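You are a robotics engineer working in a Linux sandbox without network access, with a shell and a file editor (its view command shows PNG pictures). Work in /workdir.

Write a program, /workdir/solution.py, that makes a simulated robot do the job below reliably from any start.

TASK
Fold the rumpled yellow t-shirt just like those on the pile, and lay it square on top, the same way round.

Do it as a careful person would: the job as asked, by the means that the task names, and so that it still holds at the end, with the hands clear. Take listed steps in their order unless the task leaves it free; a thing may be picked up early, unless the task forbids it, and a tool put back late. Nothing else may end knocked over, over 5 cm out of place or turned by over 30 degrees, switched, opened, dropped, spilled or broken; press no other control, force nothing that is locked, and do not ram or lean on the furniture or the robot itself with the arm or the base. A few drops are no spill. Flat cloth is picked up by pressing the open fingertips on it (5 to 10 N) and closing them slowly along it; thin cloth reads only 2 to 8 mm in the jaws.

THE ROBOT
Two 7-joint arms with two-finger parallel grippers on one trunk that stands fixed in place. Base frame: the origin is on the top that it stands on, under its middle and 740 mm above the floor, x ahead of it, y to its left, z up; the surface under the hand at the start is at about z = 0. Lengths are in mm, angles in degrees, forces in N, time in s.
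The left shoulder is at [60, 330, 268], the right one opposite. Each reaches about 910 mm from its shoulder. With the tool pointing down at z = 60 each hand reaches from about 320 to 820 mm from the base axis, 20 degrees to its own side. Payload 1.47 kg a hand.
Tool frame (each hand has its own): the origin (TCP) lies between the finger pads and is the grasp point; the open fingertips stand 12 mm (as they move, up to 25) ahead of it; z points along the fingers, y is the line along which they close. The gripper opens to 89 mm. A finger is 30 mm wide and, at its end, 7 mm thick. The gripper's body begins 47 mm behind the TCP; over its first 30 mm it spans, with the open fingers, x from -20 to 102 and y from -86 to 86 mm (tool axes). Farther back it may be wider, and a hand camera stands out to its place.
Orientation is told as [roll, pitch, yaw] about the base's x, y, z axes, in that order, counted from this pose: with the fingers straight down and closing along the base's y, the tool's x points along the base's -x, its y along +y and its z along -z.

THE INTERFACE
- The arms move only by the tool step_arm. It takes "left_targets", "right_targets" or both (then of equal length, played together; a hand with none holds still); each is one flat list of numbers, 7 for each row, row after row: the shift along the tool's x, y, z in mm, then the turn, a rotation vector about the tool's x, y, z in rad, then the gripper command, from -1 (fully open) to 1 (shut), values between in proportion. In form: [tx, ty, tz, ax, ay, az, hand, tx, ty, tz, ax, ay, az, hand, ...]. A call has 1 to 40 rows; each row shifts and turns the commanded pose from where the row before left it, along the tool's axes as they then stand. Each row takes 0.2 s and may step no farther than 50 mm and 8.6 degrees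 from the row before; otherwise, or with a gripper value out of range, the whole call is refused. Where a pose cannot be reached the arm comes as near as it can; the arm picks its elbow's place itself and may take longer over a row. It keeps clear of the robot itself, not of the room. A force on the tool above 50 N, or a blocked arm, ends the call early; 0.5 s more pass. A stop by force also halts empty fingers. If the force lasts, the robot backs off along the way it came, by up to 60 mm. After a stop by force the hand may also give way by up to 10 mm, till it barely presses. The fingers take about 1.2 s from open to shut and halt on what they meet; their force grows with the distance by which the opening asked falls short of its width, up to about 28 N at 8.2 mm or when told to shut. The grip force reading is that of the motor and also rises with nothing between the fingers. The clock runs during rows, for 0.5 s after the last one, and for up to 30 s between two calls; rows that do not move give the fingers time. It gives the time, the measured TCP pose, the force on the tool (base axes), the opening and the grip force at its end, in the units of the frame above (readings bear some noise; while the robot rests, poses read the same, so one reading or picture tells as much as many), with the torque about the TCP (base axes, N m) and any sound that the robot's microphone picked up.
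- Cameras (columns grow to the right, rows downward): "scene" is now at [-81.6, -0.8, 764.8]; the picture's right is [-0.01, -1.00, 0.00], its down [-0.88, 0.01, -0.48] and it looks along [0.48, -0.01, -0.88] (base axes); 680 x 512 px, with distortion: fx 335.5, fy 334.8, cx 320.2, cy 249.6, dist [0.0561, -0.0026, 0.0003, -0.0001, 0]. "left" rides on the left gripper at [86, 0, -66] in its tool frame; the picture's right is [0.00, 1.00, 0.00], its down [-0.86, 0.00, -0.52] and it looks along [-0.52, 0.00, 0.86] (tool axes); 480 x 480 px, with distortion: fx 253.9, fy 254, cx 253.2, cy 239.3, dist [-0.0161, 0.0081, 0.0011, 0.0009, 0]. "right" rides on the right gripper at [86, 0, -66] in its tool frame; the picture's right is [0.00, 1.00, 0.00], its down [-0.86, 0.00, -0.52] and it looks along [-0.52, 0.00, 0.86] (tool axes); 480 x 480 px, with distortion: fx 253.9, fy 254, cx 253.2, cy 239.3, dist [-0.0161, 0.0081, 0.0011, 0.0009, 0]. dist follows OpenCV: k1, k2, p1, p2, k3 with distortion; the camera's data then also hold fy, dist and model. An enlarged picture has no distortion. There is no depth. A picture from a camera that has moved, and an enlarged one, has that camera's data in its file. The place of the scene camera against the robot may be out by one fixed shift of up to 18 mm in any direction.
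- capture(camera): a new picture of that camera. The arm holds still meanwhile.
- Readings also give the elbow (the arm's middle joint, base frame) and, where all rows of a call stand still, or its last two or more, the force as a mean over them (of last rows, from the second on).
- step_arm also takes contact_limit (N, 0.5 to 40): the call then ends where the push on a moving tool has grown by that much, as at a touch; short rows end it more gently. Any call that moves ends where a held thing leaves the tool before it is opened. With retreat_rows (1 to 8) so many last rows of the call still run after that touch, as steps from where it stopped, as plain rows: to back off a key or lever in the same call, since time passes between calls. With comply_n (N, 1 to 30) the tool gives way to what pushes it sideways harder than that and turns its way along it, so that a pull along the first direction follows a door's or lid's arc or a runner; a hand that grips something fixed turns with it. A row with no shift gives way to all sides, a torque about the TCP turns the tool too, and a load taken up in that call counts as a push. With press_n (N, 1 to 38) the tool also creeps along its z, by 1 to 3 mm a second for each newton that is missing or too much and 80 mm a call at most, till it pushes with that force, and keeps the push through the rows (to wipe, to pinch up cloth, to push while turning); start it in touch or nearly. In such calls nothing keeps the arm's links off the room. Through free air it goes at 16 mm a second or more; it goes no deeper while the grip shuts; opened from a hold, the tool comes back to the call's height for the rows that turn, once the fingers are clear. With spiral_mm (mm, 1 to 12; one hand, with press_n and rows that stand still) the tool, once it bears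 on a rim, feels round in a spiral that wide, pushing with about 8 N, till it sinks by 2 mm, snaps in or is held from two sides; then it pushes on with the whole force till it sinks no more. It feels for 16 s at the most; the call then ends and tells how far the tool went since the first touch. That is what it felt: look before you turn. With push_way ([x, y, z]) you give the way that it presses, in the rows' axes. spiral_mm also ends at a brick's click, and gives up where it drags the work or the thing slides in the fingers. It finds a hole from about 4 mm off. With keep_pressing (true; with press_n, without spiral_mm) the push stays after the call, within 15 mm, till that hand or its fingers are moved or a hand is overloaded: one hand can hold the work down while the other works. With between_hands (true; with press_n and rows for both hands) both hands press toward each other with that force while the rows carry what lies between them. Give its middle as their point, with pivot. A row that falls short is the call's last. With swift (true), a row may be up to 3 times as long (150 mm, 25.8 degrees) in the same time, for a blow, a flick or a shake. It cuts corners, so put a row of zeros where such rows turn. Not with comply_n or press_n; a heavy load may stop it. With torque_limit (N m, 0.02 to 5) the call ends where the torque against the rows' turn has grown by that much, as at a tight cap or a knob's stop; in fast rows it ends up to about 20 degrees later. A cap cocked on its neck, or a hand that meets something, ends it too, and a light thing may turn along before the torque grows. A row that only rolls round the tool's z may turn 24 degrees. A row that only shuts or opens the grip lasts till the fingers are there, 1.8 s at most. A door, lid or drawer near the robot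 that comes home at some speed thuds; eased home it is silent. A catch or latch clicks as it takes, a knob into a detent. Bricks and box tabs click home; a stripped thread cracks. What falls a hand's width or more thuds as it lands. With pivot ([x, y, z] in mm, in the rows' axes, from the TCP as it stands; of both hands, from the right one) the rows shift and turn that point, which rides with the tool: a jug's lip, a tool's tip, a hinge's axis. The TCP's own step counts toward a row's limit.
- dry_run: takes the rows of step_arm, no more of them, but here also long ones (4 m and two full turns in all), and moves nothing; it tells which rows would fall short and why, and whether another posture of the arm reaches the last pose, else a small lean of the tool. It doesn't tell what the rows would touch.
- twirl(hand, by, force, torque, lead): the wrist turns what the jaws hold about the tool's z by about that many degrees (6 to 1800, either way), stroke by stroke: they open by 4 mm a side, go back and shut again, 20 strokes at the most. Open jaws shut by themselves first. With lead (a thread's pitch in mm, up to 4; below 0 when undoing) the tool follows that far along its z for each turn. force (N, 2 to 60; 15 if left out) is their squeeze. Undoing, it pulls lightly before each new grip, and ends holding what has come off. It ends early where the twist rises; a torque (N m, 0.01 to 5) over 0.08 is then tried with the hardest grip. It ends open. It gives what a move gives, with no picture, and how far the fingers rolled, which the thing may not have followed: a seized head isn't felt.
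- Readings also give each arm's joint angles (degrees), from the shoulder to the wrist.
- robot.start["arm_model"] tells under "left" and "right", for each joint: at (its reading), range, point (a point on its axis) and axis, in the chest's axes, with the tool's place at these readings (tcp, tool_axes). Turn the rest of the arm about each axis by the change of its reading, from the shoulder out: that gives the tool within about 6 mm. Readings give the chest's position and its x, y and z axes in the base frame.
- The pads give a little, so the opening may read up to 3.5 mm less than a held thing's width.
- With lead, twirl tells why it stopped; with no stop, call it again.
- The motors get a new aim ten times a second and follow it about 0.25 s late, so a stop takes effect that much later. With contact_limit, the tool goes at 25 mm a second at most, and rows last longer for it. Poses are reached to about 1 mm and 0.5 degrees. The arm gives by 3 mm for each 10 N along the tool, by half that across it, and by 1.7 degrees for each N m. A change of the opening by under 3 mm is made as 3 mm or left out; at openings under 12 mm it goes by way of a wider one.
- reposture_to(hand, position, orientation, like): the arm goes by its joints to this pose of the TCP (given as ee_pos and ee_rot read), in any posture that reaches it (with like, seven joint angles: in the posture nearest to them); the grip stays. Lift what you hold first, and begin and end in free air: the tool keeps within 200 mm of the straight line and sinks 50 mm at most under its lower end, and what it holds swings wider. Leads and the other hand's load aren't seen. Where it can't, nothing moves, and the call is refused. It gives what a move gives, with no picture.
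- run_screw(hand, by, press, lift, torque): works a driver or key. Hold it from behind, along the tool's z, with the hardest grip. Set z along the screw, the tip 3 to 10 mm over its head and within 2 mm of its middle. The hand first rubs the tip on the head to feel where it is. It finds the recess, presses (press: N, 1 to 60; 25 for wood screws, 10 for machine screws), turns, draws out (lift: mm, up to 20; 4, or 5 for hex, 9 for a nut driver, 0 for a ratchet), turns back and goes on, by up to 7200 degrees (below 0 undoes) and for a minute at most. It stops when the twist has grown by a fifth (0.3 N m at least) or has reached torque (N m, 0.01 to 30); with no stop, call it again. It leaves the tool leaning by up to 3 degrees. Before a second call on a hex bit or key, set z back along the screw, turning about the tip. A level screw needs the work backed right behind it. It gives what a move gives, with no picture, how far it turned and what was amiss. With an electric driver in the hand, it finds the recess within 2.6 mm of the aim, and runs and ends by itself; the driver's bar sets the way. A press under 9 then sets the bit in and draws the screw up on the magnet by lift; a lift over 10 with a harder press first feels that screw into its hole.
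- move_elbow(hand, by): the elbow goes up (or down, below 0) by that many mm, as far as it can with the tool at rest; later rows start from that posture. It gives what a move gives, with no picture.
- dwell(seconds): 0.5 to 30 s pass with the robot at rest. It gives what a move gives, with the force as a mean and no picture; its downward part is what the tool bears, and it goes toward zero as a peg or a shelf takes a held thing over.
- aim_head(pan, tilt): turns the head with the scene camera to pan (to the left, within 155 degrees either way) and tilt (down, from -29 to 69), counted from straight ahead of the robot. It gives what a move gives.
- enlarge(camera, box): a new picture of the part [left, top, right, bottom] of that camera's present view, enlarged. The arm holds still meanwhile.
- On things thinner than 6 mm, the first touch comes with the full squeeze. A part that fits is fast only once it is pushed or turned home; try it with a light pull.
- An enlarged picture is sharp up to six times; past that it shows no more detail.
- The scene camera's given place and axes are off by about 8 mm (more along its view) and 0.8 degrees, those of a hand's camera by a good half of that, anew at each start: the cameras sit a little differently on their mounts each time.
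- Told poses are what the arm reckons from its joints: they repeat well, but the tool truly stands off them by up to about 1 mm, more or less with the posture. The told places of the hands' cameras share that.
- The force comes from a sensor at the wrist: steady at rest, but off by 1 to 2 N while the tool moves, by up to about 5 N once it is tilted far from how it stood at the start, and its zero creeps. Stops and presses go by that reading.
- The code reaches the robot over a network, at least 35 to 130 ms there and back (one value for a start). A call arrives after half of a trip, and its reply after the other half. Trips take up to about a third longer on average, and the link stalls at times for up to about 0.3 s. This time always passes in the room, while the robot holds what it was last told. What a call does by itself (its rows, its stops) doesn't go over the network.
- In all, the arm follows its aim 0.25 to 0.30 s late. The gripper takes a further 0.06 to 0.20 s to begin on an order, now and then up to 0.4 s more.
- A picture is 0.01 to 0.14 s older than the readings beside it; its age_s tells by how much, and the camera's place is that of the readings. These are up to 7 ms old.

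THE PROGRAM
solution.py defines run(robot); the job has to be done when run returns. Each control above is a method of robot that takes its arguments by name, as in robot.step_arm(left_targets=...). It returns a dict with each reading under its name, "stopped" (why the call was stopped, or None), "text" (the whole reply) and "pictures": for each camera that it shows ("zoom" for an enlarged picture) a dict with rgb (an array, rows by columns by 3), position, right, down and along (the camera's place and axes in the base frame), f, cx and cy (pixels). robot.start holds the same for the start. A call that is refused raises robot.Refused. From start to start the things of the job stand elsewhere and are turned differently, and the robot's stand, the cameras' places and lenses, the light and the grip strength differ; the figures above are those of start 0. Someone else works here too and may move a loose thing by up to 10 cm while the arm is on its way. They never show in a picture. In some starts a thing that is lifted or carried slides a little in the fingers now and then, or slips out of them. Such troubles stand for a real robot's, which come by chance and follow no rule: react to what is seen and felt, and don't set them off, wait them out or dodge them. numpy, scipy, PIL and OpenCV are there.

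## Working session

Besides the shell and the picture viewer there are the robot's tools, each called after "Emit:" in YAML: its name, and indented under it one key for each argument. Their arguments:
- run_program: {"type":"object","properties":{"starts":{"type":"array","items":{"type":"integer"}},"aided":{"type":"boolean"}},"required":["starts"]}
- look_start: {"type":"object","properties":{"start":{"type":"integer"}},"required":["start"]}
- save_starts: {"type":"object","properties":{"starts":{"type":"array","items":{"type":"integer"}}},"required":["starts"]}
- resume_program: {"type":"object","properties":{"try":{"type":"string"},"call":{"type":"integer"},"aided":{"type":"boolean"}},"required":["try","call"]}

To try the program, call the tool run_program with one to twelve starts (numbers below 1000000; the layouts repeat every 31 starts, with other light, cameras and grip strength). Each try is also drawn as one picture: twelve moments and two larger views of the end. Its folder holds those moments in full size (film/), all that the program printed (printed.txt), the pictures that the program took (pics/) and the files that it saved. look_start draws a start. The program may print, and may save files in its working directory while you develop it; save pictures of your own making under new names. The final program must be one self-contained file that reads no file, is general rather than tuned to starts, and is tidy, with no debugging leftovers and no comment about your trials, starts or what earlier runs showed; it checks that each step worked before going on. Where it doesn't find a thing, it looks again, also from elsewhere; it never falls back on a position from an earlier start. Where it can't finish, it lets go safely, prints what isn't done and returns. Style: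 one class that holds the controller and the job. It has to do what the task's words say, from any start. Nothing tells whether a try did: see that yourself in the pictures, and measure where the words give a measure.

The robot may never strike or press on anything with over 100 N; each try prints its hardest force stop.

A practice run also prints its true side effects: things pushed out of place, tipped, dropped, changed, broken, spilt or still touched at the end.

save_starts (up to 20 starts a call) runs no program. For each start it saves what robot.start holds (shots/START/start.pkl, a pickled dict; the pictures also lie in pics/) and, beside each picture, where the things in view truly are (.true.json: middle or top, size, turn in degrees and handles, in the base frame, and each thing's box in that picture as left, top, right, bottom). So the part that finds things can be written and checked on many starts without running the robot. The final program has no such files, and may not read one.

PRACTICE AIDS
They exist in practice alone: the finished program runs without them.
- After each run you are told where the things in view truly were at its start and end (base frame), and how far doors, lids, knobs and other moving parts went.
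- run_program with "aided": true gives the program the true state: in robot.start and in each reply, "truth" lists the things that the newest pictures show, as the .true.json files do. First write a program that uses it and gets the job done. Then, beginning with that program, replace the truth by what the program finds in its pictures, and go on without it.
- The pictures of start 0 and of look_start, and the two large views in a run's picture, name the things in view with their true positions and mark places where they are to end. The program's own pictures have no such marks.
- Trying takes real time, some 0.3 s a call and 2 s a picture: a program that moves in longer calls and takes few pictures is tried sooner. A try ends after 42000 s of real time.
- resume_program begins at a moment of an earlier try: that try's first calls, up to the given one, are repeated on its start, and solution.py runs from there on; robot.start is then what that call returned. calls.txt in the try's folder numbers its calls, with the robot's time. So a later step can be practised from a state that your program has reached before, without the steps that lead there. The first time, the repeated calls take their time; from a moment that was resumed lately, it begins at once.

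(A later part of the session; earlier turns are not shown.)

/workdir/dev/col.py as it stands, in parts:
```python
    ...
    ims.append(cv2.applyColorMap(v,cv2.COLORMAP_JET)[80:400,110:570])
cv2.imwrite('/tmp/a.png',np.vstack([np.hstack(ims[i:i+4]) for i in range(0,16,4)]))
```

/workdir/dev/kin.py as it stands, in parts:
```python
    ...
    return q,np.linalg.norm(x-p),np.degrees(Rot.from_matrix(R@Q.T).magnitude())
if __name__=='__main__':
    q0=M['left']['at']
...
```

Emit:
run_program:
  starts: [4,3,9,12,17,11]
  aided: true

```text
start 4: the program ran to its end; ended at 91 s after 52 calls; force stops 0; side effects: none; picture: runs/004_start4/film.png
truly, at the start (base frame, mm): daisy t-shirt middle [327.0, 125.0, 26.0], its own corners (two of the hem, then the upper outer ends) [[345.0, 122.0, 1.0], [300.0, 171.0, 1.0], [270.0, 201.0, 5.0], [407.0, 68.0, 1.0]], the middle of its top edge [300.0, 237.0, 1.0], 24% lying open; folded daisy t-shirt middle [274.0, -212.0, 52.0], turned -94.0 degrees; folded daisy t-shirt middle [280.0, -210.0, 31.0], turned -93.0 degrees; folded daisy t-shirt middle [274.0, -218.0, 10.0], turned -96.0 degrees
truly, at the end (base frame, mm): daisy t-shirt middle [327.0, 125.0, 26.0], its own corners (two of the hem, then the upper outer ends) [[345.0, 122.0, 1.0], [300.0, 171.0, 1.0], [270.0, 201.0, 5.0], [407.0, 68.0, 1.0]], the middle of its top edge [300.0, 237.0, 1.0], 24% lying open; folded daisy t-shirt middle [274.0, -212.0, 52.0], turned -94.0 degrees; folded daisy t-shirt middle [280.0, -210.0, 31.0], turned -93.0 degrees; folded daisy t-shirt middle [274.0, -218.0, 10.0], turned -96.0 degrees
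3, 127.6, 88.7, 101.3, 129.2]
#38 t=68.7 real=6.3 stop=None pics=[]
    left [379.4, 329.5, 329.3] [0.0, 0.0, 0.3] err [-0.6 -0.5 -0.7] F [0.0, -0.5, 0.3] w 88.8 0.1 q [-101.2, -79.0, 43.2, 122.3, 51.0, 120.2, 121.1]
    right [335.1, -65.4, 200.4] [-0.1, 0.2, 22.8] err [0.2 0.4 0.4] F [-0.2, -0.1, 0.0] w 0.0 21.8 q [30.4, -15.3, 12.8, 137.1, 3.9, 58.1, -162.2]
#39 t=72.5 real=11.5 stop=None pics=[]
    right [418.3, -30.6, 690.2] [0.0, -60.0, 30.2] err [-1.7 -0.6  0.2] F [0.2, -0.6, 0.2] w 0.0 22.1 q [26.0, -25.6, 11.7, 94.1, -3.9, 51.6, -170.0]
#40 t=73.7 real=4.3 stop=None pics=[]
    right [418.3, -30.6, 690.3] [0.0, -60.0, 30.1] err [-1.7 -0.6  0.3] F [0.2, -0.6, 0.2] w 0.0 22.1 q [26.0, -25.6, 11.7, 94.1, -3.9, 51.6, -170.0]
[{'name': 'daisy t-shirt', 'centre': [327.0, 125.0, 26.0], 'corners': [[443.0, 58.0, 7.0], [335.0, 239.0, 8.0], [210.0, 135.0, 5.0], [283.0, 34.0, 31.0]], 'top_z': 73.0, 'own_corners': [[345.0, 122.0, 1.0], [300.0, 171.0, 1.0], [270.0, 201.0, 5.0], [407.0, 68.0, 1.0]], 'lies_open': 0.24, 'neck': [300.0, 237.0, 1.0]}]
#41 zoom scene 1.6 (513, 680, 3)
#42 t=75.6 real=5.7 stop=None pics=[]
    right [497.9, 110.7, 559.7] [0.0, -45.4, 30.1] err [-2.1  0.7 -0.3] F [0.4, -0.3, -0.2] w 0.0 22.5 q [26.7, 3.7, 24.1, 78.2, -18.9, 56.1, -155.4]
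#43 t=81.2 real=15.2 stop=None pics=[]
    right [500.7, -329.0, 70.6] [0.2, -0.1, 0.0] err [0.7 1.  0.6] F [0.0, -0.1, -0.1] w 0.0 21.2 q [119.1, -19.8, -119.3, 133.3, -27.1, 39.9, -160.2]
#44 zoom scene 2.1 (513, 680, 3)
tip [444.  74.] [0.36733269 0.93008962] 407.8627220033721
#45 t=83.8 real=8.0 stop=None pics=[]
    left [411.5, 183.4, 221.6] [0.1, 0.4, 37.4] err [-25.9 126.1  91.6] F [-0.2, -0.3, 0.1] w 88.8 0.1 q [-106.1, -115.5, 37.7, 125.3, 83.4, 146.6, 175.1]
#46 t=84.6 real=2.2 stop=None pics=[]
    left [410.5, 184.9, 213.0] [0.1, 0.3, 37.3] err [-26.9 127.6 196. ] F [0.0, -0.2, 0.3] w 88.8 0.1 q [-103.8, -115.8, 40.0, 126.7, 83.5, 144.7, 175.6]
#47 t=88.7 real=9.7 stop=None pics=[]
    left [410.0, 186.5, 207.6] [0.1, 0.3, 37.0] err [-27.4 129.2 190.6] F [-0.1, -0.4, 0.1] w 0.0 22.1 q [-103.2, -116.5, 40.7, 127.5, 84.0, 144.3, 175.4]
#48 t=90.9 real=7.5 stop=None pics=[]
    left [451.8, 260.8, 398.9] [-0.1, 0.4, 0.1] err [ 1.8 -1.3 -1.1] F [-0.3, 0.0, -0.1] w 0.0 22.4 q [-112.9, -74.7, 41.6, 95.4, 62.4, 134.2, 133.5]
    right [449.1, -261.9, 400.8] [0.2, -0.3, 0.0] err [-0.9  0.2  0.8] F [-0.1, -0.2, -0.2] w 0.0 22.2 q [72.4, -24.7, -47.0, 103.1, -17.8, 93.7, -153.2]
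#49 cap scene 1.7

start 3: the program ran to its end; ended at 69 s after 30 calls; force stops 0; side effects: kt tee is still touched; picture: runs/004_start3/film.png
truly, at the start (base frame, mm): daisy t-shirt middle [295.0, -15.0, 26.0], its own corners (two of the hem, then the upper outer ends) [[313.0, -21.0, 1.0], [277.0, 35.0, 1.0], [253.0, 71.0, 5.0], [364.0, -86.0, 1.0]], the middle of its top edge [290.0, 100.0, 1.0], 24% lying open; folded daisy t-shirt middle [302.0, -350.0, 52.0], turned -87.0 degrees; folded daisy t-shirt middle [309.0, -342.0, 31.0], turned -86.0 degrees; folded daisy t-shirt middle [304.0, -350.0, 10.0], turned -88.0 degrees
truly, at the end (base frame, mm): daisy t-shirt middle [418.0, 9.0, 323.0], its own corners (two of the hem, then the upper outer ends) [[482.0, -144.0, 310.0], [462.0, -157.0, 374.0], [407.0, -36.0, 132.0], [446.0, 125.0, 302.0]], the middle of its top edge [436.0, 137.0, 301.0], 20% lying open; folded daisy t-shirt middle [302.0, -350.0, 52.0], turned -87.0 degrees; folded daisy t-shirt middle [309.0, -342.0, 31.0], turned -86.0 degrees
 -145.1]
#18 t=45.4 real=49.3 stop=None pics=[]
    left [380.2, 330.1, 329.3] [0.3, -0.1, 0.1] err [ 0.2  0.1 -0.7] F [0.3, 0.1, 0.0] w 88.9 0.1 q [65.4, -48.7, -41.9, 126.7, -30.5, 93.2, -146.9]
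    right [527.8, 97.1, 194.7] [-0.1, -0.1, -84.1] err [-0.8 -0.7 -5.3] F [0.1, 0.3, -0.4] w 3.5 23.4 q [61.3, 37.3, -27.9, 74.2, 17.3, 72.7, -62.8]
#19 t=49.2 real=86.6 stop=None pics=[]
    right [420.2, -26.7, 686.1] [-0.2, -59.8, 30.1] err [ 0.2  3.3 -3.9] F [-4.0, -1.2, -2.1] w 3.1 23.9 q [92.2, -29.0, -26.1, 91.8, -45.9, 63.0, -145.7]
#20 t=50.5 real=27.0 stop=None pics=[]
    right [420.4, -26.9, 686.0] [-0.1, -59.8, 29.9] err [ 0.4  3.1 -4. ] F [-4.2, -1.1, -1.9] w 3.1 23.7 q [92.1, -29.0, -26.1, 91.8, -45.9, 63.1, -145.6]
[{'name': 'daisy t-shirt', 'centre': [421.0, -31.0, 455.0], 'corners': [[511.0, -24.0, 307.0], [388.0, 27.0, 548.0], [352.0, -19.0, 428.0], [430.0, -127.0, 363.0]], 'top_z': 699.0, 'own_corners': [[441.0, 16.0, 596.0], [441.0, -14.0, 684.0], [408.0, -59.0, 367.0], [501.0, -30.0, 287.0]], 'lies_open': 0.11, 'neck': [394.0, -65.0, 269.0]}]
#21 zoom scene 4.6 (513, 680, 3)
#22 t=52.3 real=37.0 stop=None pics=[]
    right [501.3, 110.3, 555.6] [-0.4, -45.1, 29.9] err [ 1.3  0.3 -4.4] F [-2.7, -1.6, -1.0] w 3.1 23.8 q [93.2, 5.5, -47.6, 78.4, -10.4, 54.9, -159.8]
#23 t=56.1 real=87.9 stop=None pics=[]
    right [497.8, -332.1, 67.4] [-0.4, 0.2, 0.1] err [-2.2 -2.1 -2.6] F [-0.1, 0.0, 0.2] w 3.1 23.8 q [113.4, -24.6, -113.4, 133.0, -35.1, 42.5, -154.7]
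#24 zoom scene 4.9 (513, 680, 3)
tip [488.   4.] [0.16915044 0.98559024] 334.21549934136806
#25 t=59.1 real=67.3 stop=None pics=[]
    left [486.8, -12.9, 125.8] [0.3, -0.5, 80.5] err [ 1.8  0.8 -4.2] F [0.0, -0.3, 0.1] w 88.9 0.0 q [74.3, 26.9, -40.3, 105.8, 20.5, 55.3, -74.5]
#26 t=60.6 real=34.8 stop=None pics=[]
    left [487.0, -12.4, 14.9] [0.4, -0.3, 80.5] err [ 2.   1.3 -2.1] F [-0.2, -0.1, 4.1] w 89.3 0.6 q [69.1, 38.4, -33.0, 108.2, 29.9, 42.8, -80.4]
#27 t=65.4 real=130.4 stop=None pics=[]
    left [487.1, -13.0, 27.5] [0.1, 0.1, 80.4] err [ 2.1  0.7 10.5] F [-1.6, -0.7, 7.9] w 4.3 23.4 q [69.3, 36.6, -33.4, 108.7, 28.9, 43.3, -80.0]
#28 t=69.1 real=88.1 stop=None pics=[]
    left [448.4, 157.2, 397.9] [0.4, 0.0, 0.3] err [-1.6 -1.4 -2.1] F [0.3, -0.9, -0.2] w 3.9 24.3 q [72.9, -12.3, -42.0, 98.2, -8.5, 91.1, -148.3]
    right [450.3, -157.6, 396.1] [-0.4, 0.2, 0.0] err [ 0.3  1.  -3.9] F [0.0, 0.7, -0.1] w 3.1 24.6 q [89.2, -16.2, -54.5, 97.9, -13.4, 92.0, -144.6]
#29 cap scene 3.9

start 9: the program ran to its end; ended at 71 s after 30 calls; force stops 0; side effects: kt tee is still touched; picture: runs/004_start9/film.png
truly, at the start (base frame, mm): daisy t-shirt middle [379.0, -25.0, 26.0], its own corners (two of the hem, then the upper outer ends) [[396.0, -32.0, 1.0], [364.0, 26.0, 1.0], [343.0, 63.0, 5.0], [443.0, -101.0, 1.0]], the middle of its top edge [382.0, 90.0, 1.0], 24% lying open; folded daisy t-shirt middle [390.0, -361.0, 52.0], turned -65.0 degrees; folded daisy t-shirt middle [393.0, -359.0, 31.0], turned -64.0 degrees; folded daisy t-shirt middle [391.0, -366.0, 10.0], turned -66.0 degrees
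truly, at the end (base frame, mm): daisy t-shirt middle [427.0, -193.0, 158.0], its own corners (two of the hem, then the upper outer ends) [[486.0, -203.0, 389.0], [491.0, -206.0, 147.0], [398.0, -61.0, 1.0], [346.0, -224.0, 111.0]], the middle of its top edge [496.0, -210.0, 8.0], 14% lying open; folded daisy t-shirt middle [388.0, -372.0, 52.0], turned -68.0 degrees; folded daisy t-shirt middle [392.0, -368.0, 31.0], turned -67.0 degrees; folded daisy t-shirt middle [390.0, -371.0, 10.0], turned -68.0 degrees
 0.3] err [-1.2 -1.7 -2. ] F [-0.2, -0.3, 0.6] w 88.8 0.0 q [65.2, -49.0, -41.5, 127.3, -30.6, 92.9, -146.4]
    right [400.9, 102.5, 196.4] [0.2, 0.0, -117.0] err [-0.7 -0.6 -3.6] F [-0.1, 0.2, -0.6] w 6.0 14.3 q [60.6, 17.1, -9.9, 100.8, 3.1, 62.4, -13.3]
#19 t=51.8 real=104.9 stop=None pics=[]
    right [424.2, -28.8, 686.5] [-0.1, -59.5, 30.4] err [ 4.2  1.2 -3.5] F [-0.3, 1.4, -0.2] w 5.2 28.0 q [81.4, -26.7, -21.7, 91.9, -37.9, 59.5, -150.5]
#20 t=53.0 real=27.6 stop=None pics=[]
    right [424.4, -29.1, 686.1] [0.0, -59.5, 30.1] err [ 4.4  0.9 -3.9] F [-0.4, 1.3, -0.2] w 5.2 28.2 q [81.3, -26.7, -21.7, 92.0, -37.9, 59.5, -150.3]
[{'name': 'daisy t-shirt', 'centre': [425.0, -34.0, 410.0], 'corners': [[519.0, -64.0, 302.0], [371.0, 50.0, 377.0], [336.0, 6.0, 276.0], [397.0, -106.0, 370.0]], 'top_z': 697.0, 'own_corners': [[448.0, -9.0, 697.0], [495.0, -30.0, 412.0], [354.0, 9.0, 188.0], [359.0, -48.0, 366.0]], 'lies_open': 0.12, 'neck': [512.0, -65.0, 266.0]}]
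#21 zoom scene 3.5 (513, 680, 3)
#22 t=55.4 real=47.5 stop=None pics=[]
    right [502.4, 110.7, 555.4] [0.0, -44.6, 30.0] err [ 2.4  0.7 -4.6] F [-0.6, 1.0, -0.3] w 5.2 28.0 q [81.0, 5.1, -34.7, 77.6, -11.3, 55.7, -159.7]
#23 t=59.5 real=93.5 stop=None pics=[]
    right [507.6, -328.6, 81.6] [-0.3, 0.3, 0.3] err [ 7.6  1.4 11.6] F [-4.4, 3.8, 41.3] w 5.2 27.0 q [119.5, -19.7, -118.6, 131.1, -26.4, 42.7, -160.8]
#24 zoom scene 4.8 (513, 680, 3)
tip [416. 104.] [-0.42304932  0.90610665] 442.0542953077144
#25 t=63.0 real=114.6 stop=None pics=[]
    left [423.4, 87.2, 126.4] [0.0, -0.4, 115.4] err [-0.2 -0.5 -3.6] F [0.1, 0.0, 0.3] w 88.8 0.2 q [63.0, 2.6, -29.3, 132.3, 1.5, 45.7, -31.9]
#26 t=64.4 real=44.2 stop=None pics=[]
    left [423.5, 88.4, 12.9] [0.1, -0.3, 115.4] err [-0.1  0.7 -4.1] F [0.1, 0.2, -0.2] w 88.8 0.1 q [61.0, 19.8, -25.8, 135.2, 17.9, 28.4, -44.0]
#27 t=66.7 real=82.7 stop=stopped in row 3 (left hand): the held thing left the tool; the commanded pose is now the measured one pics=[]
    left [423.2, 86.1, 23.0] [0.0, 0.0, 115.1] err [-0.4 -1.6  6. ] F [0.1, 0.3, 0.1] w 55.5 0.1 q [61.6, 18.1, -26.4, 135.4, 16.5, 29.3, -43.1]
#28 t=71.1 real=92.2 stop=None pics=[]
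    left [450.5, 211.6, 398.9] [0.2, -0.2, 0.3] err [ 0.5  0.  -1.1] F [0.1, 0.2, -0.1] w 0.0 22.6 q [64.5, -16.5, -39.0, 101.5, -10.5, 91.4, -153.3]
    right [460.6, -209.1, 409.6] [-0.3, 0.3, 0.2] err [10.6  2.5  9.6] F [0.0, 0.1, -0.4] w 5.2 28.6 q [83.8, -18.1, -54.1, 96.3, -14.8, 94.8, -150.3]
#29 cap scene 2.8

start 12: the program ran to its end; ended at 66 s after 30 calls; force stops 0; side effects: kt tee is still touched; picture: runs/004_start12/film.png
truly, at the start (base frame, mm): daisy t-shirt middle [395.0, -13.0, 26.0], its own corners (two of the hem, then the upper outer ends) [[409.0, -26.0, 1.0], [401.0, 40.0, 1.0], [395.0, 82.0, 5.0], [426.0, -106.0, 1.0]], the middle of its top edge [441.0, 93.0, 1.0], 24% lying open; folded daisy t-shirt middle [261.0, -313.0, 52.0], turned -88.0 degrees; folded daisy t-shirt middle [268.0, -306.0, 31.0], turned -87.0 degrees; folded daisy t-shirt middle [262.0, -315.0, 10.0], turned -90.0 degrees
truly, at the end (base frame, mm): daisy t-shirt middle [412.0, -5.0, 327.0], its own corners (two of the hem, then the upper outer ends) [[420.0, 135.0, 379.0], [380.0, 72.0, 333.0], [465.0, -144.0, 372.0], [428.0, 75.0, 146.0]], the middle of its top edge [388.0, -121.0, 304.0], 16% lying open; folded daisy t-shirt middle [261.0, -313.0, 52.0], turned -88.0 degrees; folded daisy t-shirt middle [268.0, -306.0, 31.0], turned -87.0 degrees
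6.5, -148.5]
#18 t=39.8 real=51.1 stop=None pics=[]
    left [380.6, 332.0, 326.2] [0.0, -0.3, -0.1] err [ 0.6  2.  -3.8] F [0.2, -0.1, -0.2] w 88.7 0.0 q [61.3, -46.9, -40.7, 127.7, -28.6, 90.9, -149.8]
    right [558.2, 37.4, 194.4] [0.2, 0.2, -85.7] err [-1.1  0.3 -5.6] F [0.2, 0.1, -0.7] w 6.8 17.3 q [73.0, 42.8, -54.9, 78.9, 35.1, 75.8, -77.1]
#19 t=44.2 real=104.2 stop=None pics=[]
    right [426.2, -25.1, 687.2] [-0.1, -59.1, 30.4] err [ 6.2  4.9 -2.8] F [2.6, 0.4, 0.2] w 6.5 16.7 q [104.0, -30.7, -31.9, 89.2, -51.9, 67.6, -144.0]
#20 t=45.4 real=28.7 stop=None pics=[]
    right [426.0, -24.6, 687.0] [-0.1, -59.1, 30.4] err [ 6.   5.4 -3. ] F [2.6, 0.6, 0.4] w 6.5 17.2 q [104.0, -30.7, -31.9, 89.3, -51.9, 67.6, -143.9]
[{'name': 'daisy t-shirt', 'centre': [422.0, -29.0, 479.0], 'corners': [[499.0, -54.0, 333.0], [432.0, 61.0, 427.0], [358.0, 0.0, 303.0], [405.0, -90.0, 511.0]], 'top_z': 703.0, 'own_corners': [[454.0, -49.0, 251.0], [424.0, 54.0, 426.0], [451.0, -10.0, 686.0], [386.0, -34.0, 314.0]], 'lies_open': 0.1, 'neck': [399.0, -64.0, 560.0]}]
#21 zoom scene 3.4 (513, 680, 3)
#22 t=47.9 real=55.9 stop=None pics=[]
    right [504.0, 113.1, 554.6] [0.1, -44.1, 30.2] err [ 4.   3.1 -5.4] F [1.6, 0.4, 0.6] w 6.5 17.1 q [106.0, 10.8, -66.1, 76.5, 0.3, 55.9, -166.1]
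#23 t=52.3 real=104.4 stop=None pics=[]
    right [497.7, -331.1, 69.0] [-0.5, 0.6, 0.4] err [-2.3 -1.1 -1. ] F [0.3, 0.4, 0.0] w 6.5 16.5 q [107.0, -35.0, -105.1, 131.2, -47.1, 50.0, -146.7]
#24 zoom scene 3.6 (513, 680, 3)
tip [464. -24.] [-0.32062577  0.94720595] 308.11036983522644
#25 t=55.6 real=88.3 stop=None pics=[]
    left [470.8, -38.7, 125.0] [-0.1, 0.1, 108.9] err [ 1.   2.3 -5. ] F [0.3, 0.2, -0.1] w 88.7 0.0 q [70.1, 25.2, -31.8, 105.6, 16.1, 53.6, -40.0]
#26 t=57.0 real=40.0 stop=None pics=[]
    left [472.2, -39.3, 14.9] [0.3, 0.3, 108.8] err [ 2.4  1.7 -2.1] F [0.3, -0.1, 4.2] w 89.1 0.3 q [65.9, 36.8, -26.1, 107.8, 24.4, 40.8, -45.6]
#27 t=62.6 real=159.8 stop=None pics=[]
    left [473.3, -39.4, 27.7] [0.0, 0.6, 109.1] err [ 3.5  1.6 10.7] F [1.6, -0.1, 6.4] w 4.8 27.9 q [66.2, 35.3, -26.7, 107.9, 23.4, 41.7, -44.7]
#28 t=66.0 real=96.9 stop=None pics=[]
    left [450.0, 142.4, 398.1] [0.7, 0.1, -0.1] err [ 0.  -3.5 -1.9] F [-0.1, -0.9, -0.1] w 4.4 27.9 q [62.3, -8.5, -32.6, 96.5, -5.1, 91.1, -150.2]
    right [451.6, -144.0, 398.6] [-0.5, 0.8, -0.1] err [ 1.6  1.9 -1.4] F [-0.2, 0.6, -0.3] w 6.5 16.1 q [103.1, -18.5, -63.9, 95.0, -16.4, 94.1, -140.4]
#29 cap scene 2.7

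start 17: the program ran to its end; ended at 75 s after 30 calls; force stops 0; side effects: kt tee is still touched; picture: runs/004_start17/film.png
truly, at the start (base frame, mm): daisy t-shirt middle [315.0, -62.0, 26.0], its own corners (two of the hem, then the upper outer ends) [[299.0, -51.0, 1.0], [318.0, -115.0, 1.0], [331.0, -155.0, 5.0], [269.0, 26.0, 1.0]], the middle of its top edge [287.0, -173.0, 1.0], 24% lying open; folded daisy t-shirt middle [391.0, 372.0, 52.0], turned 61.0 degrees; folded daisy t-shirt middle [386.0, 366.0, 31.0], turned 62.0 degrees; folded daisy t-shirt middle [394.0, 369.0, 10.0], turned 60.0 degrees
truly, at the end (base frame, mm): daisy t-shirt middle [421.0, -47.0, 329.0], its own corners (two of the hem, then the upper outer ends) [[448.0, -73.0, 202.0], [491.0, -193.0, 385.0], [459.0, -187.0, 369.0], [423.0, 186.0, 373.0]], the middle of its top edge [411.0, -23.0, 260.0], 22% lying open; folded daisy t-shirt middle [387.0, 389.0, 52.0], turned 69.0 degrees; folded daisy t-shirt middle [386.0, 367.0, 31.0], turned 62.0 degrees; folded daisy t-shirt middle [394.0, 370.0, 10.0], turned 60.0 degrees
3, 52.9, -145.7]
#18 t=44.6 real=65.5 stop=None pics=[]
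    left [386.2, 328.5, 341.2] [0.6, -0.2, -0.2] err [ 6.2 -1.5 11.2] F [-0.1, 0.0, 0.0] w 88.8 0.0 q [67.0, -47.4, -42.2, 123.8, -30.3, 94.5, -147.3]
    right [429.0, 7.3, 194.8] [0.1, -0.1, -88.9] err [-0.6 -0.3 -5.2] F [-0.1, 0.3, -0.3] w 7.0 14.5 q [53.6, 7.7, -11.6, 113.5, 1.6, 59.0, -49.8]
#19 t=48.4 real=102.7 stop=None pics=[]
    right [426.1, -26.1, 685.2] [-0.3, -59.3, 30.2] err [ 6.1  3.9 -4.8] F [-0.1, 0.2, -0.5] w 6.7 13.3 q [73.0, -24.8, -17.2, 91.9, -32.8, 57.5, -152.9]
#20 t=49.6 real=33.7 stop=None pics=[]
    right [426.1, -26.6, 685.2] [-0.1, -59.4, 29.9] err [ 6.1  3.4 -4.8] F [-0.3, 0.0, -0.2] w 6.7 13.7 q [72.9, -24.9, -17.1, 92.1, -32.9, 57.4, -152.6]
[{'name': 'daisy t-shirt', 'centre': [433.0, -19.0, 504.0], 'corners': [[371.0, -58.0, 400.0], [461.0, -92.0, 385.0], [504.0, 54.0, 460.0], [423.0, 44.0, 260.0]], 'top_z': 719.0, 'own_corners': [[481.0, -28.0, 498.0], [456.0, -18.0, 714.0], [451.0, -15.0, 678.0], [419.0, 23.0, 256.0]], 'lies_open': 0.11, 'neck': [460.0, -79.0, 441.0]}]
#21 zoom scene 3.0 (513, 680, 3)
#22 t=52.0 real=62.3 stop=None pics=[]
    right [503.8, 112.4, 553.5] [-0.2, -44.0, 30.0] err [ 3.8  2.4 -6.5] F [-0.1, 0.2, -0.5] w 6.7 12.6 q [72.2, 5.6, -25.3, 76.5, -12.1, 56.7, -159.2]
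#23 t=57.3 real=127.2 stop=None pics=[]
    right [497.7, -332.0, 66.3] [-0.5, 0.7, -0.1] err [-2.3 -2.  -3.7] F [0.1, 0.6, 0.3] w 6.7 13.2 q [119.7, -20.3, -120.0, 133.2, -28.3, 40.5, -159.3]
#24 zoom scene 3.8 (513, 680, 3)
tip [410.  50.] [-0.25245886  0.96760763] 390.51248379533274
#25 t=61.3 real=89.9 stop=None pics=[]
    left [421.4, 33.2, 138.2] [-0.4, -0.5, 104.4] err [6.9 0.6 8.2] F [0.0, 0.0, 0.0] w 88.8 0.1 q [67.3, 7.1, -28.2, 125.1, 3.7, 48.9, -38.7]
#26 t=62.7 real=29.1 stop=None pics=[]
    left [422.0, 35.3, 24.7] [-0.3, -0.6, 104.4] err [7.5 2.7 7.7] F [0.0, 0.1, 0.1] w 88.8 0.1 q [65.6, 22.2, -25.7, 128.6, 16.6, 32.6, -48.1]
#27 t=71.0 real=191.1 stop=None pics=[]
    left [421.6, 33.8, 25.2] [-0.1, -0.6, 104.4] err [7.1 1.2 8.2] F [-2.6, 0.0, 7.3] w 3.3 22.7 q [65.3, 22.2, -25.3, 128.4, 16.5, 32.9, -47.9]
#28 t=75.2 real=96.9 stop=None pics=[]
    left [448.7, 186.1, 396.4] [0.0, -0.4, 0.3] err [-1.3  0.  -3.6] F [-0.1, -0.3, 0.1] w 2.2 22.9 q [64.0, -14.6, -36.6, 101.2, -8.9, 90.3, -151.5]
    right [452.0, -184.3, 396.1] [-0.5, 0.6, -0.1] err [ 2.   1.8 -3.9] F [-0.1, 0.6, -0.4] w 6.7 13.1 q [84.0, -17.6, -52.1, 99.0, -13.9, 92.7, -147.1]
#29 cap scene 2.4

start 11: the program ran to its end; ended at 100 s after 52 calls; force stops 0; side effects: kt tee is still touched; picture: runs/004_start11/film.png
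truly, at the start (base frame, mm): daisy t-shirt middle [328.0, -6.0, 26.0], its own corners (two of the hem, then the upper outer ends) [[314.0, 7.0, 1.0], [323.0, -59.0, 1.0], [329.0, -101.0, 5.0], [296.0, 87.0, 1.0]], the middle of its top edge [283.0, -112.0, 1.0], 24% lying open; folded daisy t-shirt middle [331.0, 433.0, 52.0], turned 117.0 degrees; folded daisy t-shirt middle [329.0, 431.0, 31.0], turned 118.0 degrees; folded daisy t-shirt middle [330.0, 439.0, 10.0], turned 115.0 degrees
truly, at the end (base frame, mm): daisy t-shirt middle [419.0, 232.0, 186.0], its own corners (two of the hem, then the upper outer ends) [[489.0, 281.0, 143.0], [422.0, 181.0, 2.0], [335.0, 231.0, 1.0], [440.0, 235.0, 369.0]], the middle of its top edge [445.0, 264.0, 177.0], 12% lying open; folded daisy t-shirt middle [331.0, 433.0, 52.0], turned 117.0 degrees; folded daisy t-shirt middle [329.0, 431.0, 31.0], turned 118.0 degrees; folded daisy t-shirt middle [330.0, 439.0, 10.0], turned 115.0 degrees
9.8, -119.1, 133.5, -27.6, 39.9, -159.8]
#38 t=68.9 real=23.7 stop=None pics=[]
    left [379.0, 329.6, 328.9] [0.1, -0.3, -0.1] err [-1.  -0.4 -1.1] F [0.4, -0.7, -0.5] w 88.8 0.1 q [55.7, -43.7, -37.5, 127.8, -25.1, 89.2, -153.1]
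    right [319.9, -146.8, 200.7] [0.0, 0.1, -95.1] err [ 0.2 -0.6  0.7] F [-0.1, 0.1, 0.0] w 0.0 22.8 q [36.1, -28.6, -0.9, 148.4, -0.4, 60.0, -49.4]
#39 t=73.0 real=9.8 stop=None pics=[]
    right [419.7, -29.7, 690.0] [-0.3, -60.1, 30.0] err [-0.3  0.3  0. ] F [0.1, 0.5, 2.2] w 0.0 23.0 q [61.2, -24.9, -9.7, 93.0, -26.8, 55.3, -156.0]
#40 t=74.2 real=2.5 stop=None pics=[]
    right [419.3, -30.3, 689.8] [-0.1, -60.2, 29.7] err [-0.7 -0.3 -0.2] F [0.2, 0.3, 2.3] w 0.0 22.4 q [61.1, -25.0, -9.6, 93.3, -26.8, 55.1, -155.8]
[{'name': 'daisy t-shirt', 'centre': [327.0, -6.0, 25.0], 'corners': [[257.0, -96.0, 8.0], [416.0, -83.0, 6.0], [416.0, 42.0, 31.0], [267.0, 119.0, 5.0]], 'top_z': 73.0, 'own_corners': [[314.0, 7.0, 1.0], [323.0, -60.0, 1.0], [329.0, -101.0, 5.0], [295.0, 88.0, 1.0]], 'lies_open': 0.24, 'neck': [291.0, -111.0, 2.0]}]
#41 zoom scene 1.9 (513, 680, 3)
#42 t=76.7 real=5.7 stop=None pics=[]
    right [499.6, 108.5, 561.4] [0.2, -45.3, 29.7] err [-0.4 -1.5  1.4] F [0.1, 0.0, 1.8] w 0.0 23.3 q [61.1, 3.6, -12.6, 77.9, -15.2, 55.9, -157.3]
#43 t=81.8 real=11.5 stop=None pics=[]
    right [499.3, -330.7, 70.2] [0.0, -0.1, -0.3] err [-0.7 -0.7  0.2] F [-0.1, 0.1, 0.0] w 0.0 23.0 q [119.8, -18.8, -120.2, 133.8, -26.1, 39.3, -160.7]
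#44 zoom scene 1.8 (513, 680, 3)
tip [286. 112.] [-0.5410271   0.84100516] 491.0804414757322
#45 t=85.5 real=8.1 stop=None pics=[]
    left [295.3, 96.4, 129.0] [0.0, -0.2, 123.1] err [-0.4 -0.5 -1. ] F [0.1, 0.2, -0.5] w 88.8 0.0 q [41.8, -18.1, 3.1, 153.0, 1.3, 45.3, -13.2]
#46 t=87.0 real=10.8 stop=None pics=[]
    left [295.3, 97.2, 16.5] [0.1, -0.2, 123.0] err [-0.4  0.3 -0.5] F [-0.3, 0.1, -0.3] w 88.8 0.0 q [40.8, 2.5, 3.8, 157.3, -0.3, 20.4, -12.2]
#47 t=96.4 real=238.0 stop=None pics=[]
    left [296.1, 95.5, 26.8] [-0.2, 0.3, 122.6] err [ 0.4 -1.4  9.8] F [-0.8, -1.2, 6.0] w 6.9 14.5 q [40.8, 0.3, 4.1, 157.4, -0.5, 22.0, -12.1]
#48 t=100.4 real=135.8 stop=None pics=[]
    left [450.5, 237.3, 396.0] [0.1, 0.2, 0.1] err [ 0.5  1.4 -4. ] F [-0.3, -0.1, -1.0] w 6.3 13.0 q [45.6, -15.2, -26.7, 103.1, -6.7, 90.8, -160.3]
    right [449.4, -235.3, 399.9] [0.0, -0.1, -0.2] err [-0.6  0.6 -0.1] F [0.1, 0.1, -0.2] w 0.0 22.8 q [75.5, -22.8, -47.6, 102.3, -16.7, 93.3, -150.6]
#49 cap scene 3.1
```

```bash
cd /workdir; for s in 4 3 9 12 17 11; do ls -l --time-style=full-iso runs/004_start$s | awk '{print $7,$9}' | tr '\n' ' '; echo; done; head -60 runs/004_start4/printed.txt | cut -c1-260; cat > dev/mont.py <<'E'
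import sys,glob,cv2,numpy as np,os
def mont(files,cols,w,out='/tmp/a.png'):
    ims=[]
    for f in files:
        im=cv2.imread(f) if isinstance(f,str) else f
        h=int(w*0.755); s=min(w/im.shape[1],h/im.shape[0])
        r=cv2.resize(im,None,fx=s,fy=s,interpolation=cv2.INTER_AREA)
        c=np.zeros((h,w,3),'uint8');c[:r.shape[0],:r.shape[1]]=r[:h,:w]
        if isinstance(f,str):
            p=f.split('/');cv2.putText(c,[x for x in p if 'start' in x][0][4:]+' '+p[-1][:-4],(3,14),0,0.5,(255,255,0),1)
        ims.append(c)
    while len(ims)%cols: ims.append(ims[0]*0)
    cv2.imwrite(out,np.vstack([np.hstack(ims[i:i+cols]) for i in range(0,len(ims),cols)]))
if __name__=='__main__':
    mont(sys.argv[3:],int(sys.argv[1]),int(sys.argv[2]))
E
ls runs/004_start3/pics/*.png
```

```text
  00:00:00.000000000 calls.txt 21:57:16.625627484 film 00:00:00.000000000 film.png 21:56:59.869200639 pics 21:56:59.881628236 printed.txt 21:52:12.966630490 solution.py 
  00:00:00.000000000 calls.txt 22:20:30.357564893 film 00:00:00.000000000 film.png 22:19:11.415410924 pics 22:19:11.425568437 printed.txt 21:52:13.050420502 solution.py 
  00:00:00.000000000 calls.txt 22:22:32.893559390 film 00:00:00.000000000 film.png 22:21:29.831950078 pics 22:21:29.845562221 printed.txt 21:52:13.504081915 solution.py 
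  00:00:00.000000000 calls.txt 22:19:16.017568231 film 00:00:00.000000000 film.png 22:17:45.681418840 pics 22:17:45.693572288 printed.txt 21:52:11.480448234 solution.py 
  00:00:00.000000000 calls.txt 22:23:52.797555801 film 00:00:00.000000000 film.png 22:22:49.371230491 pics 22:22:49.385558649 printed.txt 21:52:12.884795299 solution.py 
  00:00:00.000000000 calls.txt 22:06:55.493601487 film 00:00:00.000000000 film.png 22:05:28.244920265 pics 22:05:28.285605404 printed.txt 21:52:12.252477094 solution.py 
#1 t=3.0 real=7.6 stop=None pics=[]
    left [379.9, 330.1, 330.4] [0.0, 0.0, 0.0] err [-0.1  0.1  0.4] F [-0.1, 0.1, 0.0] w 88.8 0.1 q [-29.5, -33.9, 21.5, 128.3, 11.9, 83.9, 167.3]
    right [380.4, -328.7, 330.6] [0.0, 0.0, 0.1] err [0.4 1.3 0.6] F [-0.1, 0.0, 0.0] w 88.8 0.1 q [25.1, -33.1, -18.3, 128.4, -9.9, 83.4, -169.4]
#2 cap scene 2.2
#3 t=7.4 real=7.2 stop=None pics=[]
    left [500.3, 330.4, 40.2] [0.0, 0.2, 0.0] err [0.3 0.4 0.2] F [0.0, -0.1, 0.0] w 88.8 0.1 q [-123.2, -25.3, 124.4, 133.0, 35.3, 37.7, 154.6]
#4 t=8.8 real=3.3 stop=None pics=[]
    left [500.1, 330.1, 21.0] [0.0, 0.0, 0.0] err [0.1 0.1 1. ] F [-0.2, -0.1, 0.0] w 88.8 0.1 q [-125.9, -28.2, 127.9, 132.9, 39.7, 35.7, 151.6]
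#5 t=11.4 real=7.2 stop=stopped in row 10 (left hand): the force on the tool changed by as much as was asked; the commanded pose now lies on the row's line, as far along as the tool got pics=[]
    left [499.9, 330.3, 12.5] [0.0, 0.0, 0.0] err [-0.1  0.3  7.5] F [-0.5, 0.0, 0.3] w 88.8 0.2 q [-128.0, -28.9, 130.4, 132.7, 40.6, 34.5, 150.9]
#6 t=12.2 real=3.2 stop=None pics=[]
    left [499.5, 329.5, 31.3] [0.0, 0.0, 0.0] err [-0.5 -0.5 -0.7] F [-0.2, 0.0, 0.1] w 88.8 0.0 q [-124.3, -26.4, 126.0, 133.2, 37.2, 36.5, 153.3]
#7 t=14.1 real=4.7 stop=None pics=[]
    left [499.8, 329.7, 31.3] [0.0, 0.0, 0.0] err [-0.2 -0.3 -0.7] F [-0.1, 0.2, -0.1] w 70.8 0.0 q [-124.4, -26.4, 126.0, 133.1, 37.2, 36.5, 153.3]
#8 t=16.5 real=6.9 stop=stopped in row 9 (left hand): the force on the tool changed by as much as was asked; the commanded pose now lies on the row's line, as far along as the tool got pics=[]
    left [500.0, 329.8, 18.6] [0.0, 0.0, 0.0] err [ 0.  -0.2 13.6] F [-0.4, -0.2, 0.8] w 70.8 0.2 q [-126.2, -28.5, 128.3, 132.8, 40.2, 35.5, 151.3]
#9 t=17.5 real=3.5 stop=None pics=[]
    left [499.9, 329.7, 32.2] [0.0, 0.0, 0.0] err [-0.1 -0.3  0.2] F [-0.1, -0.1, -0.2] w 70.8 0.0 q [-123.6, -26.8, 125.2, 133.1, 37.8, 36.9, 152.9]
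#10 t=19.4 real=5.2 stop=None pics=[]
    left [499.9, 330.0, 32.0] [0.0, 0.0, 0.0] err [-0.1  0.   0. ] F [-0.1, -0.2, -0.2] w 52.8 0.0 q [-123.7, -26.8, 125.3, 133.1, 37.8, 36.9, 152.9]
#11 t=21.4 real=6.0 stop=stopped in row 7 (left hand): the force on the tool changed by as much as was asked; the commanded pose now lies on the row's line, as far along as the tool got pics=[]
    left [499.9, 329.9, 22.3] [0.0, 0.0, 0.0] err [-0.1 -0.1 17.3] F [0.0, 0.1, 0.2] w 52.8 0.0 q [-125.0, -28.3, 126.9, 132.8, 40.0, 36.1, 151.4]
#12 t=22.4 real=2.7 stop=None pics=[]
    left [500.1, 330.5, 32.2] [0.0, 0.0, 0.0] err [0.1 0.5 0.2] F [-0.2, 0.0, -0.2] w 52.8 0.0 q [-123.3, -27.1, 124.8, 133.0, 38.4, 37.2, 152.4]
#13 t=23.8 real=4.4 stop=None pics=[]
    left [500.1, 330.7, 32.1] [0.0, 0.0, 0.0] err [0.1 0.7 0.1] F [-0.2, -0.1, 0.0] w 35.6 0.0 q [-123.3, -27.2, 124.8, 132.9, 38.4, 37.2, 152.4]
#14 t=25.7 real=5.4 stop=stopped in row 6 (left hand): the force on the tool changed by as much as was asked; the commanded pose now lies on the row's line, as far along as the tool got pics=[]
    left [500.7, 330.4, 24.6] [0.0, 0.0, 0.0] err [ 0.7  0.4 19.6] F [-0.6, 0.1, 0.8] w 35.6 0.1 q [-124.4, -28.5, 126.1, 132.6, 40.1, 36.7, 151.2]
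#15 t=26.6 real=2.4 stop=None pics=[]
    left [499.2, 329.9, 32.0] [0.0, 0.0, 0.0] err [-0.8 -0.1  0. ] F [-0.1, -0.1, -0.1] w 35.6 0.1 q [-122.7, -27.3, 124.3, 133.1, 38.8, 37.2, 152.2]
#16 t=28.4 real=4.8 stop=None pics=[]
    left [499.4, 329.9, 31.9] [0.0, 0.0, 0.0] err [-0.6 -0.1 -0.1] F [0.0, -0.1, -0.2] w 17.6 0.1 q [-122.8, -27.3, 124.3, 133.1, 38.8, 37.3, 152.2]
#17 t=30.1 real=5.7 stop=stopped in row 5 (left hand): the force on the tool changed by as much as was asked; the commanded pose now lies on the row's line, as far along as the tool got pics=[]
    left [499.3, 329.5, 25.4] [0.0, 0.0, 0.0] err [-0.7 -0.5 20.4] F [-0.1, -0.4, 0.5] w 17.6 0.0 q [-123.6, -28.4, 125.5, 133.0, 40.4, 36.7, 151.2]
#18 t=30.9 real=2.2 stop=None pics=[]
    left [500.3, 330.7, 31.8] [0.0, 0.0, 0.1] err [ 0.3  0.7 -0.2] F [-0.1, 0.0, 0.0] w 17.6 0.0 q [-122.6, -27.7, 124.1, 132.9, 39.3, 37.5, 151.9]
#19 t=32.8 real=4.8 stop=None pics=[]
    left [500.2, 330.3, 31.7] [0.0, 0.0, 0.0] err [ 0.2  0.3 -0.3] F [0.0, 0.0, -0.1] w 0.0 21.6 q [-122.6, -27.7, 124.1, 132.9, 39.3, 37.5, 151.8]
#20 t=34.6 real=6.0 stop=stopped in row 6 (left hand): the force on the tool changed by as much as was asked; the commanded pose now lies on the row's line, as far along as the tool got pics=[]
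    left [500.2, 329.7, 24.5] [0.0, 0.0, 0.0] err [ 0.2 -0.3 19.5] F [-0.1, -0.3, 0.3] w 0.0 21.4 q [-123.6, -28.8, 125.5, 132.7, 41.0, 36.9, 150.8]
#21 t=35.4 real=3.3 stop=None pics=[]
    left [499.7, 330.4, 31.5] [0.0, 0.0, 0.1] err [-0.3  0.4 -0.5] F [-0.1, -0.3, 0.0] w 0.0 21.5 q [-122.3, -27.9, 123.7, 132.9, 39.7, 37.6, 151.6]
{'stopped': None, 'text': 'left hand would fall short: row 1 (row 1: joint 7 at its end (1 is at the shoulder); short by 561.0 mm and 0.0 degrees; no clear posture reaches the last pose from here)', 'left hand would fall short': 'row 1 (row 1: joint 7 at its e
every row is in reach
#22 t=37.3 real=5.4 stop=None pics=[]
    left [400.4, 300.7, 200.3] [0.1, -0.3, 0.0] err [0.4 0.7 0.3] F [0.0, 0.0, 0.2] w 88.8 0.0 q [-54.9, -40.4, 52.4, 142.7, 33.6, 68.2, 156.2]
tip [335. 239.] [0.07000328 0.99754676]
#23 zoom scene 1.7 (513, 680, 3)
#24 t=39.5 real=5.6 stop=None pics=[]
    left [364.3, 258.0, 161.1] [0.1, 0.0, 46.8] err [30.6 37.  31.1] F [-0.2, -0.2, 0.1] w 88.8 0.0 q [-90.5, -115.6, 54.3, 144.2, 76.5, 131.2, 175.3]
#25 t=40.4 real=2.4 stop=None pics=[]
    left [363.4, 259.9, 153.6] [0.1, 0.2, 46.7] err [ 29.7  38.9 136.6] F [-0.2, -0.2, 0.2] w 88.8 0.2 q [-89.7, -116.4, 55.7, 145.2, 77.6, 130.9, 175.4]
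#26 t=44.4 real=12.3 stop=None pics=[]
    left [363.6, 260.5, 147.5] [0.0, 0.2, 46.2] err [ 29.9  39.5 130.5] F [-0.1, -0.2, 0.3] w 0.0 21.8 q [-89.0, -116.8, 56.9, 145.9, 78.6, 130.6, 175.2]
#27 t=45.4 real=3.7 stop=None pics=[]
    left [363.3, 259.5, 199.1] [0.0, 0.3, 46.7] err [-0.3 -1.  -0.9] F [0.0, 0.0, 0.0] w 0.0 22.1 q [-89.3, -104.6, 51.7, 140.6, 68.2, 125.4, 174.8]
#28 t=48.9 real=12.6 stop=None pics=[]
    left [422.7, 30.5, 689.3] [-0.1, -59.9, -29.5] err [ 2.7  0.5 -0.7] F [0.8, -0.4, -1.1] w 0.0 22.0 q [-85.8, -66.0, 21.7, 88.3, 98.6, 105.9, 150.5]
#29 t=50.1 real=3.8 stop=None pics=[]
    left [422.5, 30.4, 688.9] [-0.1, -59.9, -29.5] err [ 2.5  0.4 -1.1] F [0.8, -0.6, -0.8] w 0.0 21.9 q [-85.8, -66.2, 21.6, 88.4, 98.7, 105.9, 150.5]
runs/004_start3/pics/000_left.png
runs/004_start3/pics/000_right.png
runs/004_start3/pics/000_scene.png
runs/004_start3/pics/003_scene.png
runs/004_start3/pics/004_zoom.png
runs/004_start3/pics/014_zoom.png
runs/004_start3/pics/018_zoom.png
runs/004_start3/pics/030_zoom.png
runs/004_start3/pics/034_zoom.png
runs/004_start3/pics/040_scene.png
```

```bash
cd /workdir; python3 dev/mont.py 5 400 $(for s in 3 9 12 17; do ls runs/004_start$s/pics/*.png | tail -5; done)
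```

```text
(no output)
```

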